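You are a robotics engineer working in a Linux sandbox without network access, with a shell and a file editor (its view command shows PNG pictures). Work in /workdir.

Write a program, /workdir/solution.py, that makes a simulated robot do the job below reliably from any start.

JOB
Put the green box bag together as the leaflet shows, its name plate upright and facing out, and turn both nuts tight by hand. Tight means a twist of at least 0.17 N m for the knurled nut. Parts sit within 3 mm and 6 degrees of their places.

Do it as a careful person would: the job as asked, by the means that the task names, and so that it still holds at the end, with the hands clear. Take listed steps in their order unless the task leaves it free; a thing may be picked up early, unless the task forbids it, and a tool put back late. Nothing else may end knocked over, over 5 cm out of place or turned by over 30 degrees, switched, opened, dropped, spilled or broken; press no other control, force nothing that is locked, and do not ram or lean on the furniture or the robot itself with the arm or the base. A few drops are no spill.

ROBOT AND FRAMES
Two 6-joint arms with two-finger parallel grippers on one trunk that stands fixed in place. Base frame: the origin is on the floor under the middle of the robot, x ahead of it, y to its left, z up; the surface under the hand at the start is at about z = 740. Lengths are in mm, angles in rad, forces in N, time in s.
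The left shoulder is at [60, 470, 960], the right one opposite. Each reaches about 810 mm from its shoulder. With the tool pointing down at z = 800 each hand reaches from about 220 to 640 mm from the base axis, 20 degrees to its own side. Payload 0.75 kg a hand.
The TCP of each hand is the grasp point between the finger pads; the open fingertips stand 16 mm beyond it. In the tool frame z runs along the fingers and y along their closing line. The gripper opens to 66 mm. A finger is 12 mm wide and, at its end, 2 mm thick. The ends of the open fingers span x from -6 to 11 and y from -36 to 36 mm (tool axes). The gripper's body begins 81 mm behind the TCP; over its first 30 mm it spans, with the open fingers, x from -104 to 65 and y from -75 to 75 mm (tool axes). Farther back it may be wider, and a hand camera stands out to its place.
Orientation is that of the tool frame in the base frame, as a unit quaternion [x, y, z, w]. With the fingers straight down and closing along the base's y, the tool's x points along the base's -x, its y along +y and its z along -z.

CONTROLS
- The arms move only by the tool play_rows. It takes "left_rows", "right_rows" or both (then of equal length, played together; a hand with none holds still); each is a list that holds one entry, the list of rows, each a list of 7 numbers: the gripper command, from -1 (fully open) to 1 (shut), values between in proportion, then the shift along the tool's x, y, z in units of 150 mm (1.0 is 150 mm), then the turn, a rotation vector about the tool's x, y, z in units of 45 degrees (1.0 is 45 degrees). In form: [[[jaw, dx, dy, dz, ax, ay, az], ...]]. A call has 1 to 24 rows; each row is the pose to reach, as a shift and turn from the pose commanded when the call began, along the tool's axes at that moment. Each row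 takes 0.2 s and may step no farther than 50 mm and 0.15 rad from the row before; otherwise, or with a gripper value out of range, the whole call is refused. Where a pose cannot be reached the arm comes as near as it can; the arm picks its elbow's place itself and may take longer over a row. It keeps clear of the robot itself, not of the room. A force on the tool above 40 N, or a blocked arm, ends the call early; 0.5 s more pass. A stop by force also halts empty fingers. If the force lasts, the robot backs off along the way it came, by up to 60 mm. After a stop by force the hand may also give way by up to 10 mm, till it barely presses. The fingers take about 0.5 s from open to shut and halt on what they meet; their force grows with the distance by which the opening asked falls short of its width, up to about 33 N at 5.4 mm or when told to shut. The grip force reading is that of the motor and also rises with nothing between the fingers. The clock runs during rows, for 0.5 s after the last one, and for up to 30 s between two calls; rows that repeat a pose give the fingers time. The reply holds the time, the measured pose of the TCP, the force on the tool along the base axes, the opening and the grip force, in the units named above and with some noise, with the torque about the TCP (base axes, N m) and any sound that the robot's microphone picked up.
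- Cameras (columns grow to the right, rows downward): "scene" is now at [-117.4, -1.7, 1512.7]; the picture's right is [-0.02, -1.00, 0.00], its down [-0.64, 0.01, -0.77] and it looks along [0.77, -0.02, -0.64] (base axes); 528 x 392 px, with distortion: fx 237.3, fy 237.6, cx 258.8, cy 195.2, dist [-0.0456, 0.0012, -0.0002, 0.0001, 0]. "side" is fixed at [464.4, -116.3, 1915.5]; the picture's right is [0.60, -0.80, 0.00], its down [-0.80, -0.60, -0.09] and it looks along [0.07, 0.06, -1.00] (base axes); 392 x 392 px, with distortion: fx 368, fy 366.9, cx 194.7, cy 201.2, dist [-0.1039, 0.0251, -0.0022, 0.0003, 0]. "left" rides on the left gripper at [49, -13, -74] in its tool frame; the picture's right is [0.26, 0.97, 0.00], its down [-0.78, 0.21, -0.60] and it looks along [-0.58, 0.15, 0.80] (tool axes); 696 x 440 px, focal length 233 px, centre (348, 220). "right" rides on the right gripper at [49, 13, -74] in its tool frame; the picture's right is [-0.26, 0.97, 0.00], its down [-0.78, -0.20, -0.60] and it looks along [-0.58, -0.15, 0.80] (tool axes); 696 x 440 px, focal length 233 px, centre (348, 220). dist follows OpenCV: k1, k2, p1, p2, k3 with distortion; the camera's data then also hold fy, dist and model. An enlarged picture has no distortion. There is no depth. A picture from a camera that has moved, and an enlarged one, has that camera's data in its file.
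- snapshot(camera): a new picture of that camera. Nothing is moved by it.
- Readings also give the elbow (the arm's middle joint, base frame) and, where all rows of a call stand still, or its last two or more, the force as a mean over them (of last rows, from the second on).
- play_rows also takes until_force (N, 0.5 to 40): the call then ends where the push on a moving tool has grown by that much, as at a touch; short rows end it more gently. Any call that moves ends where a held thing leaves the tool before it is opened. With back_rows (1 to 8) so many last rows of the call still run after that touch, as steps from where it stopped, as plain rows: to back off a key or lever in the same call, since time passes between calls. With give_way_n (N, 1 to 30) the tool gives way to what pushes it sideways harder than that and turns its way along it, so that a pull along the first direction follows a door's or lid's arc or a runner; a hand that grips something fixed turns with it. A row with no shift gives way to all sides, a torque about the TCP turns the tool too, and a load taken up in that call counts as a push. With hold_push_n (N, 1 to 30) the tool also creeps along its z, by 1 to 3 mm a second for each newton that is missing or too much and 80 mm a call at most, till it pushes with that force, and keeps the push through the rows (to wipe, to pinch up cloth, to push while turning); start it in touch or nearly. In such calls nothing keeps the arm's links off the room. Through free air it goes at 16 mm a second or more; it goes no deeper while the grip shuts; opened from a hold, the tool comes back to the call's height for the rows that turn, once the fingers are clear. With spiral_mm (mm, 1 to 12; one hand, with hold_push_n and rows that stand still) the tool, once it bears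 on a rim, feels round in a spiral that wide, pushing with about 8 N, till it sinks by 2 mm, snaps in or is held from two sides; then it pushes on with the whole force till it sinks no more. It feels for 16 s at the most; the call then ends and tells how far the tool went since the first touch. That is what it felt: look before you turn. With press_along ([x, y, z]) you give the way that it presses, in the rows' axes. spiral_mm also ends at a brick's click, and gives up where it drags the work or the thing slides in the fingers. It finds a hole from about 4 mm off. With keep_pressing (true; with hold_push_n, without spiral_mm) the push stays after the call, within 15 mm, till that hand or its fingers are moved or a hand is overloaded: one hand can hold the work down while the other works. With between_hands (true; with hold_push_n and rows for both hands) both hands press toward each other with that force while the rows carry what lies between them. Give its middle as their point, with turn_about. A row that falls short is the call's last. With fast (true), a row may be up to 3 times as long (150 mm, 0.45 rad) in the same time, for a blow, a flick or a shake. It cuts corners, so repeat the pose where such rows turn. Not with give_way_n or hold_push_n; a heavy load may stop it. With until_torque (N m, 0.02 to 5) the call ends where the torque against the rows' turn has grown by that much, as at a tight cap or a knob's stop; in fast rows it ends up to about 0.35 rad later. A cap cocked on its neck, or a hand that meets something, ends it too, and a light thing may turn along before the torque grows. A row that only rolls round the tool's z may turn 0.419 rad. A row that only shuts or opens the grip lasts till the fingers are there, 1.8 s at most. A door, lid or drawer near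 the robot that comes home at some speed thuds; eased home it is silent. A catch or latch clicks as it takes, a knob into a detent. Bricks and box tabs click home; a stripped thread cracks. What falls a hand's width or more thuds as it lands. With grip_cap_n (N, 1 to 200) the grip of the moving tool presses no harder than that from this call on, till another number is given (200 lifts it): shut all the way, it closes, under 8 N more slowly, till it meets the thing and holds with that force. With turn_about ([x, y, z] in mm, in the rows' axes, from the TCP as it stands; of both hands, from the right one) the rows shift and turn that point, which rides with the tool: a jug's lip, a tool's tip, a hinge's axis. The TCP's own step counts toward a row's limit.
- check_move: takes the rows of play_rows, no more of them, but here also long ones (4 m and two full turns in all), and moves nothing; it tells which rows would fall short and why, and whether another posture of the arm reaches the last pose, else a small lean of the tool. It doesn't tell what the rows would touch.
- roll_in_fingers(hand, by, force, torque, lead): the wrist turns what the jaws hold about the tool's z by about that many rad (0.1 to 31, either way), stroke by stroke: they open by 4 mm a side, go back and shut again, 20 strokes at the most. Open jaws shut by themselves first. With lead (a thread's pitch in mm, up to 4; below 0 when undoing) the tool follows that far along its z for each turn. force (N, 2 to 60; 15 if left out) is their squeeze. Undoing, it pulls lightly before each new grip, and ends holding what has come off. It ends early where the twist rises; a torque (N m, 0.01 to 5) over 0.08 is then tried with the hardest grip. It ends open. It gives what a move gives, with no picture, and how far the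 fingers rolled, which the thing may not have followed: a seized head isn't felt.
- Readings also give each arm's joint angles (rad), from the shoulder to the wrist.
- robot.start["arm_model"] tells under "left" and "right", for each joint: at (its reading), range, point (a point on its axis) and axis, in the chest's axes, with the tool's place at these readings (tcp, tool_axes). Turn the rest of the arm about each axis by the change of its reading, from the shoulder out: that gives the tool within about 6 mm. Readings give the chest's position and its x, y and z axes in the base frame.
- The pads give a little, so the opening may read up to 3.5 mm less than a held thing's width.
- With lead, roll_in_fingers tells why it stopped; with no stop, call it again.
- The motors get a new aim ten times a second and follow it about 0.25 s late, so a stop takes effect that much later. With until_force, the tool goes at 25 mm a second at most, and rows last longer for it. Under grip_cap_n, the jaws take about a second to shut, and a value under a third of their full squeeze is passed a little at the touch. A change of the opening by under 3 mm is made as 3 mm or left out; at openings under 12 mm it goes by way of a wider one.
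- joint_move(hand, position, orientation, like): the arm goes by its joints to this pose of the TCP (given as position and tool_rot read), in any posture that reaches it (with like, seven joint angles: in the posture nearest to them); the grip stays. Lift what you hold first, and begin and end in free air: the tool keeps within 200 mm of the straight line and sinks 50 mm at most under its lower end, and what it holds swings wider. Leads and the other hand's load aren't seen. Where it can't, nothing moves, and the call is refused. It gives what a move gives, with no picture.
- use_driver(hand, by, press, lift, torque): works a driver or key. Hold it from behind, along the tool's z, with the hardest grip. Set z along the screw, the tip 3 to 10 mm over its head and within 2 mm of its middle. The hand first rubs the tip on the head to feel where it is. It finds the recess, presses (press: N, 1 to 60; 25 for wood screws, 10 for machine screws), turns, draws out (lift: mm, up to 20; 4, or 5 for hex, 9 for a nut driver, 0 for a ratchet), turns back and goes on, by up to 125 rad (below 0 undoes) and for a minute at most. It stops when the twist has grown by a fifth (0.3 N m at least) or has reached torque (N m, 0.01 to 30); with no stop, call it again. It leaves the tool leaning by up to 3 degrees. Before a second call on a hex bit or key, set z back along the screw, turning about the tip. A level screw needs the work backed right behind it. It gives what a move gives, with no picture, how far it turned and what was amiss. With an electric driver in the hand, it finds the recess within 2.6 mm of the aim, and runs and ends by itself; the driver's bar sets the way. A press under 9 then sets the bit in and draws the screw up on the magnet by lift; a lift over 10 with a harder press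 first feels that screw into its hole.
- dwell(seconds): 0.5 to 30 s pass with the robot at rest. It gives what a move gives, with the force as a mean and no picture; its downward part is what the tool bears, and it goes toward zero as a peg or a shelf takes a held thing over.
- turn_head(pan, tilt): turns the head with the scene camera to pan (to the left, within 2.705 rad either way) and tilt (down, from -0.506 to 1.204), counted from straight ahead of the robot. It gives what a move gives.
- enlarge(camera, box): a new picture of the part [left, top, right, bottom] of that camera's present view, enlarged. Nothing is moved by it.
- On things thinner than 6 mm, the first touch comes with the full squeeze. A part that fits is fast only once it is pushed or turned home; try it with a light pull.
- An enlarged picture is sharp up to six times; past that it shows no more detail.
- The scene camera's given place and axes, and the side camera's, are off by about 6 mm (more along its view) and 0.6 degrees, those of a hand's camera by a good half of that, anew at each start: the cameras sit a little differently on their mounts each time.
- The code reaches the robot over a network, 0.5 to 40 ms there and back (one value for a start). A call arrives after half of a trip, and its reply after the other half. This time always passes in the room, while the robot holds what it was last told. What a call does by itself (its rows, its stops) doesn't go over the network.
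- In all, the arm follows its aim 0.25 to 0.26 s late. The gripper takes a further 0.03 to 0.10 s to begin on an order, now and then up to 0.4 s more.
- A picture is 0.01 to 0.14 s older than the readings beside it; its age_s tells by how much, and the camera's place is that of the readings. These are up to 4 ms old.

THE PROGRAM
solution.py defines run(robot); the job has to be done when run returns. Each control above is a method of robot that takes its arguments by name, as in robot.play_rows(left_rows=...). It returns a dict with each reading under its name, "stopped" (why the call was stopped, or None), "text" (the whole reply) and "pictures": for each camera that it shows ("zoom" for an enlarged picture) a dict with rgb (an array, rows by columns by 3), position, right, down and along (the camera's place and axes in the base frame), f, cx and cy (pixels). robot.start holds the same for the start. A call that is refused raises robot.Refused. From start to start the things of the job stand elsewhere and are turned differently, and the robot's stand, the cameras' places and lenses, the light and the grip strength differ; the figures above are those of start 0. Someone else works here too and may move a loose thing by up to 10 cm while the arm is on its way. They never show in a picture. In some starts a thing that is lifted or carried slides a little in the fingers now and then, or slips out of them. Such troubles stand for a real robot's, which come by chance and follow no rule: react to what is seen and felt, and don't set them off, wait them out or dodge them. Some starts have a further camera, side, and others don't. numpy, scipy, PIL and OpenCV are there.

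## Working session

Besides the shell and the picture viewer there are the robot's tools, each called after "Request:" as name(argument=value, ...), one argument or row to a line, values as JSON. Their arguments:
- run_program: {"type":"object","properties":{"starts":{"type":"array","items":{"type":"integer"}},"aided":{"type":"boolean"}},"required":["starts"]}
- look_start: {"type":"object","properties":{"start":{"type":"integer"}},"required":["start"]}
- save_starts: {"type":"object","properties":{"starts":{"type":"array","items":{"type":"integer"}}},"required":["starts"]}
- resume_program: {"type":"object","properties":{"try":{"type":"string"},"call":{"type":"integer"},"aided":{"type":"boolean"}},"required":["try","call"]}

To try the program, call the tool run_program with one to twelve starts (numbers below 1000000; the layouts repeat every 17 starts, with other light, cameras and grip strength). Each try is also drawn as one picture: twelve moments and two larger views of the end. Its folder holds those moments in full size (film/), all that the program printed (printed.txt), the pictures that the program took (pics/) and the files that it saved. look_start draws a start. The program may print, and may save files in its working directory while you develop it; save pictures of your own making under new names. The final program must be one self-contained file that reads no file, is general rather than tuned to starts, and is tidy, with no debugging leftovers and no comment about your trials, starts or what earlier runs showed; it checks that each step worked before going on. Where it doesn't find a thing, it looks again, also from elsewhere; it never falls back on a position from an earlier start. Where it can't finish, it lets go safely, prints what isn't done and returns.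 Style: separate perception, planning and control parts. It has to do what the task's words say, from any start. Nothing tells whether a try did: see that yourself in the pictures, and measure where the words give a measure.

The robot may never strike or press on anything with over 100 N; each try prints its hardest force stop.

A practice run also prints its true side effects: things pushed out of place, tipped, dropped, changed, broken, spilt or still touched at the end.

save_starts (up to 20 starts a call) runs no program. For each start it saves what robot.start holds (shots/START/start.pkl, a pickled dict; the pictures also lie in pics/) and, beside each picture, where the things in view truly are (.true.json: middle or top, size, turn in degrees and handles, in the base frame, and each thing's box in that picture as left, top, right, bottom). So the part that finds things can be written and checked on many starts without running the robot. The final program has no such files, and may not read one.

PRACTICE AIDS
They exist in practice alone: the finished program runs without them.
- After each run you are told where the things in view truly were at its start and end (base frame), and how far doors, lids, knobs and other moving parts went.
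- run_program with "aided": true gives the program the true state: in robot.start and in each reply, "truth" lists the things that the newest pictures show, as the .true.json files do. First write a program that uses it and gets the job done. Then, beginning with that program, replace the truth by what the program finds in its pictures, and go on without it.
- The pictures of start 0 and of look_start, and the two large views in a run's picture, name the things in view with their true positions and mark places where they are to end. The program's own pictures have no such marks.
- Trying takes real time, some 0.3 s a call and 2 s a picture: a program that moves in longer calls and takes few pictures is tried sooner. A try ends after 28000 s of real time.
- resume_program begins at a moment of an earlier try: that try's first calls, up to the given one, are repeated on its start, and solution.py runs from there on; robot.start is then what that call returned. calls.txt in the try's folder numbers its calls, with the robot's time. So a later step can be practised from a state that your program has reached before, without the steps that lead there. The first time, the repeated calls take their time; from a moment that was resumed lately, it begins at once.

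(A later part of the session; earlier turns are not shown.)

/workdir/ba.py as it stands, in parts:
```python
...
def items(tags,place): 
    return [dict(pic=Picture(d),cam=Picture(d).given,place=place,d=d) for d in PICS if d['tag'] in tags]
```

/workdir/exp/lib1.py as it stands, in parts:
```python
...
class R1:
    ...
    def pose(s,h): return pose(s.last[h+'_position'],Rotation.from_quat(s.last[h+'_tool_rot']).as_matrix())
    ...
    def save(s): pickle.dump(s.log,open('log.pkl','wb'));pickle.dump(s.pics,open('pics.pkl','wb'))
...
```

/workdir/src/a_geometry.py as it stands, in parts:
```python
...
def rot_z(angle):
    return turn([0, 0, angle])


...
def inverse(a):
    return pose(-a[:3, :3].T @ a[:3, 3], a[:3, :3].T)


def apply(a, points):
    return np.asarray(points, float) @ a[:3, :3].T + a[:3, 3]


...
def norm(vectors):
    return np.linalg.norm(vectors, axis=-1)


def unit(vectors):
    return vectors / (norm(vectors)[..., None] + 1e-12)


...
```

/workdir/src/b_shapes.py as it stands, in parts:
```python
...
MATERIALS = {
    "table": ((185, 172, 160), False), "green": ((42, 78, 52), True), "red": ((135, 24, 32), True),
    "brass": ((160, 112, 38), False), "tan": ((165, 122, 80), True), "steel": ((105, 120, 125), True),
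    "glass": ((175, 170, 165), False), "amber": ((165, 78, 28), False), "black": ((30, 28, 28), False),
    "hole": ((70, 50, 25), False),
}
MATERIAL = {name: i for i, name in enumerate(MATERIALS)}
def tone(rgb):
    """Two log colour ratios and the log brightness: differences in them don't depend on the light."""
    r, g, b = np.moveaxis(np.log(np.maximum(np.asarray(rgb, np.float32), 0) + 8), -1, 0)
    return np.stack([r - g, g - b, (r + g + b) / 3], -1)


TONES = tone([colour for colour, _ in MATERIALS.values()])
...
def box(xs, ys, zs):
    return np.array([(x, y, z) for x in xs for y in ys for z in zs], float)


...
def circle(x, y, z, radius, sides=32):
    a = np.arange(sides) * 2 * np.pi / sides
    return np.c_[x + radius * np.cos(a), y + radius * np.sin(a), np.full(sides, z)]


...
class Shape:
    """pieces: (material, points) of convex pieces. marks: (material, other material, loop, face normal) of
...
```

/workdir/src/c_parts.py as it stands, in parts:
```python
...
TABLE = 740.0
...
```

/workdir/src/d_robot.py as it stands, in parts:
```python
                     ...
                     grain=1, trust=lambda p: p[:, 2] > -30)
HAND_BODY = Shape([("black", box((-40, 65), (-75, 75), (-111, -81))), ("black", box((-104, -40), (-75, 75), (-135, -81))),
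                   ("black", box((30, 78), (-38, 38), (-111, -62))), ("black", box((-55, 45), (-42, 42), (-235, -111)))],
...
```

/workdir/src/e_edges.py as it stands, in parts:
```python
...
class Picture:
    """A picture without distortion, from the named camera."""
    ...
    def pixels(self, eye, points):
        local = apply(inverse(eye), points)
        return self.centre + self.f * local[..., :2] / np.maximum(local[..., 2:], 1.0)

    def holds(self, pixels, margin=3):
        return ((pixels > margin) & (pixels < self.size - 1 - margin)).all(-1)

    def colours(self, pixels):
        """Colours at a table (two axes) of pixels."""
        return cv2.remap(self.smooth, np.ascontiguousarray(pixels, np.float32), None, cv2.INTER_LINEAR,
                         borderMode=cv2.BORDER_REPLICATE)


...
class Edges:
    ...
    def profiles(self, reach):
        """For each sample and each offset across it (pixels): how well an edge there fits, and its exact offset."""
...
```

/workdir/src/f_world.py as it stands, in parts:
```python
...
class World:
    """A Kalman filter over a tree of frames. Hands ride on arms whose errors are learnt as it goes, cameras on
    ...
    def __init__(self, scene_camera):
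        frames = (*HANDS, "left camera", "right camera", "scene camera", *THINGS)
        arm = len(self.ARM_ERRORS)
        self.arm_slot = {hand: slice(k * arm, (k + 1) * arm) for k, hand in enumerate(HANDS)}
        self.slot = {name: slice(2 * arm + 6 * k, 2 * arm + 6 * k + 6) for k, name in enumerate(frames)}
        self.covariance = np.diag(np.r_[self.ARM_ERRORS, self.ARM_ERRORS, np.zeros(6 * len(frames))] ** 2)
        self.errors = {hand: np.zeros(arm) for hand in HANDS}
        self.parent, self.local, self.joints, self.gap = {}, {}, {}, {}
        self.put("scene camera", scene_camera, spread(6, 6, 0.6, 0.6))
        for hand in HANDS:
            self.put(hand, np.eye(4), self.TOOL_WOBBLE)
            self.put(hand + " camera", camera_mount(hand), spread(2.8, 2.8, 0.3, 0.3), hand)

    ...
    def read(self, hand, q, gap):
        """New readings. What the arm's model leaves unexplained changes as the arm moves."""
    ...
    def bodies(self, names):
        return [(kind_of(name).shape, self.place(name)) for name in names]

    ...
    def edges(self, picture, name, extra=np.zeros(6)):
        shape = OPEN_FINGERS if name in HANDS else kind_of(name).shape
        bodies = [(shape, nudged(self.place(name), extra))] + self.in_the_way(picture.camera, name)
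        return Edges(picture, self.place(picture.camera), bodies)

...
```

Request:
run_program(
  starts=[2,5,8,13,14,16],
)

```text
start 2: the program ran to its end; ended at 7 s after 6 calls; force stops 0; side effects: none; picture: runs/009_start2/film.png
truly, at the start (base frame, mm): bag lining middle [588.0, 159.0, 788.0], turned 85.0 degrees; divider middle [457.0, 359.0, 791.0], turned -93.0 degrees; divider middle [454.0, 291.0, 791.0], turned -93.0 degrees; mirror panel middle [451.0, 219.0, 790.0], turned -93.0 degrees; name plate middle [448.0, 151.0, 762.0], turned -93.0 degrees; bag rim middle [414.0, -318.0, 757.0], turned -67.0 degrees; bag handle middle [654.0, -138.0, 776.0], turned 94.0 degrees; leather washer middle [533.0, -350.0, 744.0], turned -54.0 degrees; leather washer middle [620.0, -328.0, 744.0], turned 160.0 degrees; knurled nut middle [383.0, -4.0, 751.0], turned -18.0 degrees; knurled nut middle [343.0, 99.0, 751.0], turned -4.0 degrees; box bag middle [466.0, -50.0, 807.0], turned -90.0 degrees; rim rest middle [414.0, -318.0, 747.0], turned -67.0 degrees; panel holder middle [453.0, 257.0, 752.0], turned -93.0 degrees
truly, at the end (base frame, mm): bag lining middle [588.0, 159.0, 788.0], turned 85.0 degrees; divider middle [457.0, 359.0, 791.0], turned -93.0 degrees; divider middle [454.0, 291.0, 791.0], turned -93.0 degrees; mirror panel middle [451.0, 219.0, 790.0], turned -93.0 degrees; name plate middle [448.0, 151.0, 762.0], turned -93.0 degrees; bag rim middle [414.0, -318.0, 757.0], turned -67.0 degrees; bag handle middle [654.0, -138.0, 776.0], turned 94.0 degrees; leather washer middle [533.0, -350.0, 744.0], turned -54.0 degrees; leather washer middle [620.0, -328.0, 744.0], turned 160.0 degrees; knurled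 nut middle [383.0, -4.0, 751.0], turned -18.0 degrees; knurled nut middle [343.0, 99.0, 751.0], turned -4.0 degrees

start 5: the program ran to its end; ended at 5 s after 6 calls; force stops 0; side effects: none; picture: runs/009_start5/film.png
truly, at the start (base frame, mm): bag lining middle [608.0, 251.0, 788.0], turned 93.0 degrees; divider middle [469.0, 488.0, 791.0], turned -82.0 degrees; divider middle [478.0, 421.0, 791.0], turned -82.0 degrees; mirror panel middle [488.0, 350.0, 790.0], turned -82.0 degrees; name plate middle [497.0, 282.0, 762.0], turned -82.0 degrees; bag rim middle [485.0, -254.0, 757.0], turned -107.0 degrees; bag handle middle [618.0, -158.0, 776.0], turned -79.0 degrees; leather washer middle [685.0, -225.0, 744.0], turned -77.0 degrees; leather washer middle [557.0, -4.0, 744.0], turned -163.0 degrees; knurled nut middle [481.0, 215.0, 751.0], turned 162.0 degrees; knurled nut middle [328.0, 242.0, 751.0], turned -159.0 degrees; box bag middle [466.0, 50.0, 807.0], turned -90.0 degrees; panel holder middle [483.0, 387.0, 752.0], turned -82.0 degrees
truly, at the end (base frame, mm): bag lining middle [608.0, 251.0, 788.0], turned 93.0 degrees; divider middle [469.0, 488.0, 791.0], turned -82.0 degrees; divider middle [478.0, 421.0, 791.0], turned -82.0 degrees; mirror panel middle [488.0, 350.0, 790.0], turned -82.0 degrees; name plate middle [497.0, 282.0, 762.0], turned -82.0 degrees; bag rim middle [485.0, -254.0, 757.0], turned -107.0 degrees; bag handle middle [618.0, -158.0, 776.0], turned -79.0 degrees; leather washer middle [685.0, -225.0, 744.0], turned -77.0 degrees; leather washer middle [557.0, -4.0, 744.0], turned -163.0 degrees; knurled nut middle [481.0, 215.0, 751.0], turned 162.0 degrees; knurled nut middle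 [328.0, 242.0, 751.0], turned -159.0 degrees

start 8: the program ran to its end; ended at 6 s after 6 calls; force stops 0; side effects: none; picture: runs/009_start8/film.png
truly, at the start (base frame, mm): bag lining middle [666.0, 189.0, 788.0], turned 89.0 degrees; divider middle [475.0, 242.0, 791.0], turned -90.0 degrees; divider middle [475.0, 174.0, 791.0], turned -90.0 degrees; mirror panel middle [475.0, 102.0, 790.0], turned -90.0 degrees; name plate middle [475.0, 34.0, 762.0], turned -90.0 degrees; bag rim middle [468.0, -419.0, 757.0], turned -64.0 degrees; bag handle middle [610.0, -421.0, 776.0], turned 89.0 degrees; leather washer middle [379.0, -188.0, 744.0], turned -98.0 degrees; leather washer middle [231.0, -283.0, 744.0], turned -81.0 degrees; knurled nut middle [421.0, 9.0, 751.0], turned 5.0 degrees; knurled nut middle [353.0, 19.0, 751.0], turned -105.0 degrees; panel holder middle [475.0, 140.0, 752.0], turned -90.0 degrees; box bag middle [466.0, -150.0, 807.0], turned -90.0 degrees; rim rest middle [468.0, -419.0, 747.0], turned -64.0 degrees
truly, at the end (base frame, mm): bag lining middle [666.0, 189.0, 788.0], turned 89.0 degrees; divider middle [475.0, 242.0, 791.0], turned -90.0 degrees; divider middle [475.0, 174.0, 791.0], turned -90.0 degrees; mirror panel middle [475.0, 102.0, 790.0], turned -90.0 degrees; name plate middle [475.0, 34.0, 762.0], turned -90.0 degrees; bag rim middle [468.0, -419.0, 757.0], turned -64.0 degrees; bag handle middle [610.0, -421.0, 776.0], turned 89.0 degrees; leather washer middle [379.0, -188.0, 744.0], turned -98.0 degrees; leather washer middle [231.0, -283.0, 744.0], turned -81.0 degrees; knurled nut middle [421.0, 9.0, 751.0], turned 5.0 degrees; knurled nut middle [353.0, 19.0, 751.0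], turned -105.0 degrees

start 13: the program ran to its end; ended at 5 s after 6 calls; force stops 0; side effects: none; picture: runs/009_start13/film.png
truly, at the start (base frame, mm): bag lining middle [309.0, 310.0, 788.0], turned -3.0 degrees; divider middle [575.0, 312.0, 791.0], turned -70.0 degrees; divider middle [599.0, 248.0, 791.0], turned -70.0 degrees; mirror panel middle [624.0, 181.0, 790.0], turned -70.0 degrees; name plate middle [648.0, 117.0, 762.0], turned -70.0 degrees; bag rim middle [552.0, -357.0, 757.0], turned -87.0 degrees; bag handle middle [651.0, -321.0, 776.0], turned -87.0 degrees; leather washer middle [444.0, -82.0, 744.0], turned -18.0 degrees; leather washer middle [434.0, -185.0, 744.0], turned -55.0 degrees; knurled nut middle [453.0, 103.0, 751.0], turned -84.0 degrees; knurled nut middle [233.0, 137.0, 751.0], turned 117.0 degrees; box bag middle [516.0, -50.0, 807.0], turned -90.0 degrees; rim rest middle [552.0, -357.0, 747.0], turned -87.0 degrees
truly, at the end (base frame, mm): bag lining middle [309.0, 310.0, 788.0], turned -3.0 degrees; divider middle [575.0, 312.0, 791.0], turned -70.0 degrees; divider middle [599.0, 248.0, 791.0], turned -70.0 degrees; mirror panel middle [624.0, 181.0, 790.0], turned -70.0 degrees; name plate middle [648.0, 117.0, 762.0], turned -70.0 degrees; bag rim middle [552.0, -357.0, 757.0], turned -87.0 degrees; bag handle middle [651.0, -321.0, 776.0], turned -87.0 degrees; leather washer middle [444.0, -82.0, 744.0], turned -18.0 degrees; leather washer middle [434.0, -185.0, 744.0], turned -55.0 degrees; knurled nut middle [453.0, 103.0, 751.0], turned -84.0 degrees; knurled nut middle [233.0, 137.0, 751.0], turned 117.0 degrees

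start 14: the program ran to its end; ended at 6 s after 6 calls; force stops 0; side effects: none; picture: runs/009_start14/film.png
truly, at the start (base frame, mm): bag lining middle [671.0, 134.0, 788.0], turned -54.0 degrees; divider middle [620.0, 475.0, 791.0], turned -101.0 degrees; divider middle [607.0, 408.0, 791.0], turned -101.0 degrees; mirror panel middle [593.0, 337.0, 790.0], turned -101.0 degrees; name plate middle [580.0, 271.0, 762.0], turned -101.0 degrees; bag rim middle [665.0, -121.0, 757.0], turned -71.0 degrees; bag handle middle [493.0, -237.0, 776.0], turned 59.0 degrees; leather washer middle [427.0, -32.0, 744.0], turned 15.0 degrees; leather washer middle [327.0, -136.0, 744.0], turned -129.0 degrees; knurled nut middle [365.0, 130.0, 751.0], turned 74.0 degrees; knurled nut middle [434.0, 414.0, 751.0], turned -30.0 degrees; box bag middle [516.0, 50.0, 807.0], turned -90.0 degrees; rim rest middle [665.0, -121.0, 747.0], turned -71.0 degrees
truly, at the end (base frame, mm): bag lining middle [671.0, 134.0, 788.0], turned -54.0 degrees; divider middle [620.0, 475.0, 791.0], turned -101.0 degrees; divider middle [607.0, 408.0, 791.0], turned -101.0 degrees; mirror panel middle [593.0, 337.0, 790.0], turned -101.0 degrees; name plate middle [580.0, 271.0, 762.0], turned -101.0 degrees; bag rim middle [665.0, -121.0, 757.0], turned -71.0 degrees; bag handle middle [493.0, -237.0, 776.0], turned 59.0 degrees; leather washer middle [427.0, -32.0, 744.0], turned 15.0 degrees; leather washer middle [327.0, -136.0, 744.0], turned -129.0 degrees; knurled nut middle [365.0, 130.0, 751.0], turned 74.0 degrees; knurled nut middle [434.0, 414.0, 751.0], turned -30.0 degrees

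start 16: the program ran to its end; ended at 6 s after 6 calls; force stops 0; side effects: none; picture: runs/009_start16/film.png
truly, at the start (base frame, mm): bag lining middle [606.0, 202.0, 788.0], turned 175.0 degrees; divider middle [414.0, 399.0, 791.0], turned -75.0 degrees; divider middle [432.0, 334.0, 791.0], turned -75.0 degrees; mirror panel middle [451.0, 264.0, 790.0], turned -75.0 degrees; name plate middle [469.0, 199.0, 762.0], turned -75.0 degrees; bag rim middle [489.0, -264.0, 757.0], turned -97.0 degrees; bag handle middle [631.0, -224.0, 776.0], turned -76.0 degrees; leather washer middle [583.0, 71.0, 744.0], turned -107.0 degrees; leather washer middle [231.0, -323.0, 744.0], turned 149.0 degrees; knurled nut middle [224.0, 231.0, 751.0], turned -65.0 degrees; knurled nut middle [333.0, 264.0, 751.0], turned -82.0 degrees; box bag middle [466.0, 0.0, 807.0], turned -90.0 degrees; rim rest middle [489.0, -264.0, 747.0], turned -97.0 degrees; panel holder middle [441.0, 301.0, 752.0], turned -75.0 degrees
truly, at the end (base frame, mm): bag lining middle [606.0, 202.0, 788.0], turned 175.0 degrees; divider middle [414.0, 399.0, 791.0], turned -75.0 degrees; divider middle [432.0, 334.0, 791.0], turned -75.0 degrees; mirror panel middle [451.0, 264.0, 790.0], turned -75.0 degrees; name plate middle [469.0, 199.0, 762.0], turned -75.0 degrees; bag rim middle [489.0, -264.0, 757.0], turned -97.0 degrees; bag handle middle [631.0, -224.0, 776.0], turned -76.0 degrees; leather washer middle [583.0, 71.0, 744.0], turned -107.0 degrees; leather washer middle [231.0, -323.0, 744.0], turned 149.0 degrees; knurled nut middle [224.0, 231.0, 751.0], turned -65.0 degrees; knurled nut middle [333.0, 264.0, 751.0], turned -82.0 degrees
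```

```bash
cd /workdir && cat > dev.py <<'E'
import glob,json,pickle,sys,time,os
import numpy as np, cv2
from PIL import Image
np.set_printoptions(precision=2,suppress=True,linewidth=170)
def load_src(g,upto='y'):
    for f in sorted(glob.glob('/workdir/src/*.py')):
        if os.path.basename(f)[0]<=upto: exec(compile(open(f).read(),f,'exec'),g)
def rundir(run): return glob.glob(f'/workdir/runs/{run}' if '_' in run else f'/workdir/runs/{run}_*')[0]
def picdata(run,n):
    f=n if isinstance(n,str) else glob.glob(rundir(run)+f'/pics/{n:03d}_*.png')[0]
    d=json.load(open(f[:-4]+'.json'));d['rgb']=np.array(Image.open(f).convert('RGB'));return d
def dots(im,px,col,scale,r=1.0):
    for p in px: cv2.circle(im,tuple(int(round(v*16)) for v in np.clip((p+.5)*scale-.5,-999,9999)),int(16*r),col,-1,cv2.LINE_AA,4)
def overlay(world,picture,names,scale=1.5,rot=True,text=''):
    im=cv2.resize(np.clip(picture.smooth,0,255).astype(np.uint8),None,fx=scale,fy=scale,interpolation=cv2.INTER_CUBIC)
    for n in names:
        if n not in world.local: continue
        e=world.edges(picture,n)
        if not len(e): continue
        s,x=e.profiles(4);good=(s*np.exp(-.5*(x/1.4)**2)).max(1)>0.15
        dots(im,e.pixels[good],(0,255,255),scale);dots(im,e.pixels[~good],(255,0,255),scale)
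    if rot and picture.camera!='scene camera': im=np.ascontiguousarray(im[::-1,::-1])
    cv2.putText(im,text,(4,14),0,.5,(255,255,0),1)
    return im
def sheet(ims,out='/workdir/pics/m.png',cols=2):
    w=max(i.shape[1] for i in ims);h=max(i.shape[0] for i in ims)
    M=np.zeros((h*((len(ims)+cols-1)//cols),w*cols,3),np.uint8)
    for k,i in enumerate(ims): M[k//cols*h:k//cols*h+i.shape[0],k%cols*w:k%cols*w+i.shape[1]]=i
    Image.fromarray(M).save(out)
def layout(s):
    T={}
    for f in glob.glob(f'/workdir/shots/{s%17}/pics/*.true.json'):
        for t in json.load(open(f))['things']: T[(t['name'],tuple(t['centre']))]=t
    return list(T.values())
E
python3 - <<'E'
from dev import *
ims=[]
for n in (33,34,36,37,40,42):
    d=picdata('004',n);im=(255*(d['rgb']/255.)**.55).astype(np.uint8)
    ims.append(cv2.resize(im[::-1,::-1] if im.shape[1]==696 else im,None,fx=.72,fy=.72,interpolation=cv2.INTER_AREA))
sheet(ims,cols=3)
E
```

```text
(no output)
```

View /workdir/pics/m.png

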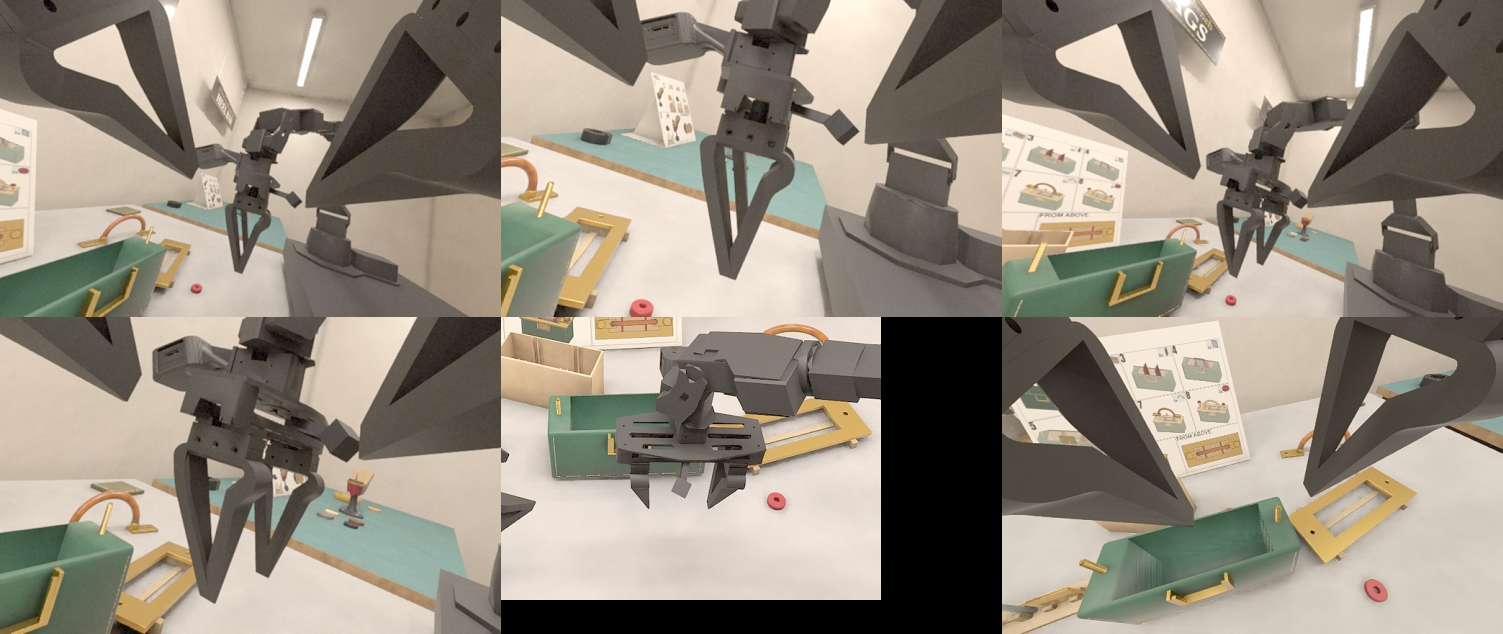

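```bash
cd /workdir && python3 - <<'E'
s=open('src/d_robot.py').read()
a=s.index('HAND_BODY =');b=s.index('LINK =')
s=s[:a]+'''HAND_BODY = Shape([("black", box(*sides)) for sides in (
    ((-34, 34), (-76, 76), (-135, -75)), ((30, 66), (-27, 27), (-105, -65)),
    ((-104, -30), (-30, 30), (-155, -100)), ((-40, 40), (-40, 40), (-230, -135)))], grain=8)
'''+s[b:]
open('src/d_robot.py','w').write(s)
E
cat > src/g_search.py <<'E'


# =============================================================================
# Perception: finding things on the table by colour and outline
# =============================================================================

WORK_AREA = np.array([[195.0, -600.0], [765.0, 600.0]])


def template(placed, count=140):
    """Points just inside the edges of some (shape, pose) bodies, with their materials."""
    points = np.vstack([apply(place, shape.at - 1.2 * unit(shape.n1 + shape.n2))[shape.outer < 0]
                        for shape, place in placed])
    materials = np.concatenate([shape.inner[shape.outer < 0] for shape, _ in placed])
    rng, kinds = np.random.default_rng(0), np.unique(materials)
    pick = np.concatenate([rng.choice(np.flatnonzero(materials == m), count // len(kinds)) for m in kinds])
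    return points[pick], materials[pick]


class Overview:
    """A picture sorted into materials. What is dark, out of view or taken up by a known thing may hide anything."""

    CELL, MAYBE, BORDER = 3.0, 0.3, 55
    HUE_RANGE = {"green": (0.3, 0.25), "red": (0.45, 0.4), "brass": (0.22, 0.3), "tan": (0.12, 0.16),
                 "steel": (0.1, 0.1), "amber": (0.22, 0.3), "table": (0.07, 0.09)}

    def __init__(self, picture, world, known):
        self.picture, self.eye, self.levels = picture, world.place(picture.camera), {}
        low, high = WORK_AREA[0] - self.BORDER * self.CELL, WORK_AREA[1] + self.BORDER * self.CELL
        self.grid = np.stack(np.meshgrid(*map(np.arange, low, high, [self.CELL] * 2), indexing="ij"), -1)
        tones = tone(picture.smooth)
        tones += TONES[MATERIAL["table"]] - self._table_tone()
        likeness = {name: np.exp(-0.5 * norm((tones[..., :2] - TONES[MATERIAL[name], :2]) / reach) ** 2)
                    / np.sqrt(np.prod(reach)) for name, reach in self.HUE_RANGE.items()}
        total = sum(likeness.values()) + 0.05
        unknown = (tones[..., 2] < 4.45) & (likeness["green"] + likeness["red"] < 0.5 * total)
        unknown |= self._taken_up(world.bodies(known))
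        self.maps = {MATERIAL[name]: np.where(unknown, self.MAYBE, value / total).astype(np.float32)
                     for name, value in likeness.items()}

    def _pixels(self, z):
        points = np.dstack([self.grid, np.full(self.grid.shape[:2], z)])
        return self.picture.pixels(self.eye, points).astype(np.float32)

    def _table_tone(self):
        pixels = self._pixels(TABLE)[self.BORDER:-self.BORDER:4, self.BORDER:-self.BORDER:4]
        tones = tone(self.picture.colours(pixels))[self.picture.holds(pixels)]
        return np.median(tones[tones[:, 2] > np.percentile(tones[:, 2], 40)], 0)

    def _taken_up(self, bodies):
        mask = np.zeros(self.picture.size[::-1], np.uint8)
        for shape, place in bodies:
            for corners in shape.corners:
                corners = apply(place, corners)
                if apply(inverse(self.eye), corners)[:, 2].min() > 20:
                    cv2.fillConvexPoly(mask, cv2.convexHull(self.picture.pixels(self.eye, corners).astype(np.int32)), 1)
        return cv2.dilate(mask, np.ones((5, 5), np.uint8)) > 0

    def _level(self, material, z):
        """How likely the material is at each place on the grid, at this height."""
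        if (material, z) not in self.levels:
            self.levels[material, z] = cv2.remap(self.maps[material], self._pixels(TABLE + z), None, cv2.INTER_LINEAR,
                                                 borderMode=cv2.BORDER_CONSTANT, borderValue=self.MAYBE)
        return self.levels[material, z]

    def matches(self, placed, turns, most=3):
        """The best places (score, pose) for a group of bodies standing on the table, at one of the turns."""
        points, materials = template(placed)
        levels = [self._level(m, 4 * round(z / 4)) for m, z in zip(materials, points[:, 2])]
        rows, columns = np.array(self.grid.shape[:2]) - 2 * self.BORDER
        scores = np.zeros((len(turns), rows, columns), np.float32)
        for score, yaw in zip(scores, turns):
            cells = np.round((points @ rot_z(yaw).T)[:, :2] / self.CELL).astype(int) + self.BORDER
            for level, (i, j) in zip(levels, cells):
                score += level[i:i + rows, j:j + columns]
        found = []
        for _ in range(most):
            k, i, j = np.unravel_index(scores.argmax(), scores.shape)
            at = self.grid[i + self.BORDER, j + self.BORDER]
            found.append((scores[k, i, j] / len(points), pose((*at, TABLE), rot_z(turns[k]))))
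            scores[:, max(i - 6, 0):i + 7, max(j - 6, 0):j + 7] = 0
        return [(score, place) for score, place in found if score > 0.42]
E
cat > t6.py <<'E'
from dev import *
load_src(globals(),'g')
ims=[]
for s in (2,5,13):
    P=pickle.load(open(rundir(f'009_start{s}')+'/pics.pkl','rb'))
    w=World(Picture('scene',P[0]).given)
    for p in P[1:]:
        pic=Picture('scene',p);o=Overview(pic,w,[])
        lab=sum(m[...,None]*np.array(list(MATERIALS.values())[k][0]) for k,m in o.maps.items())
        lab[o.maps[0]==np.float32(.3)]=0
        ims+= [cv2.resize(np.clip(x,0,255).astype(np.uint8),None,fx=.72,fy=.72,interpolation=cv2.INTER_AREA) for x in(p['rgb'],lab)]
sheet(ims,cols=4)
E
python3 t6.py
```

```text
(no output)
```

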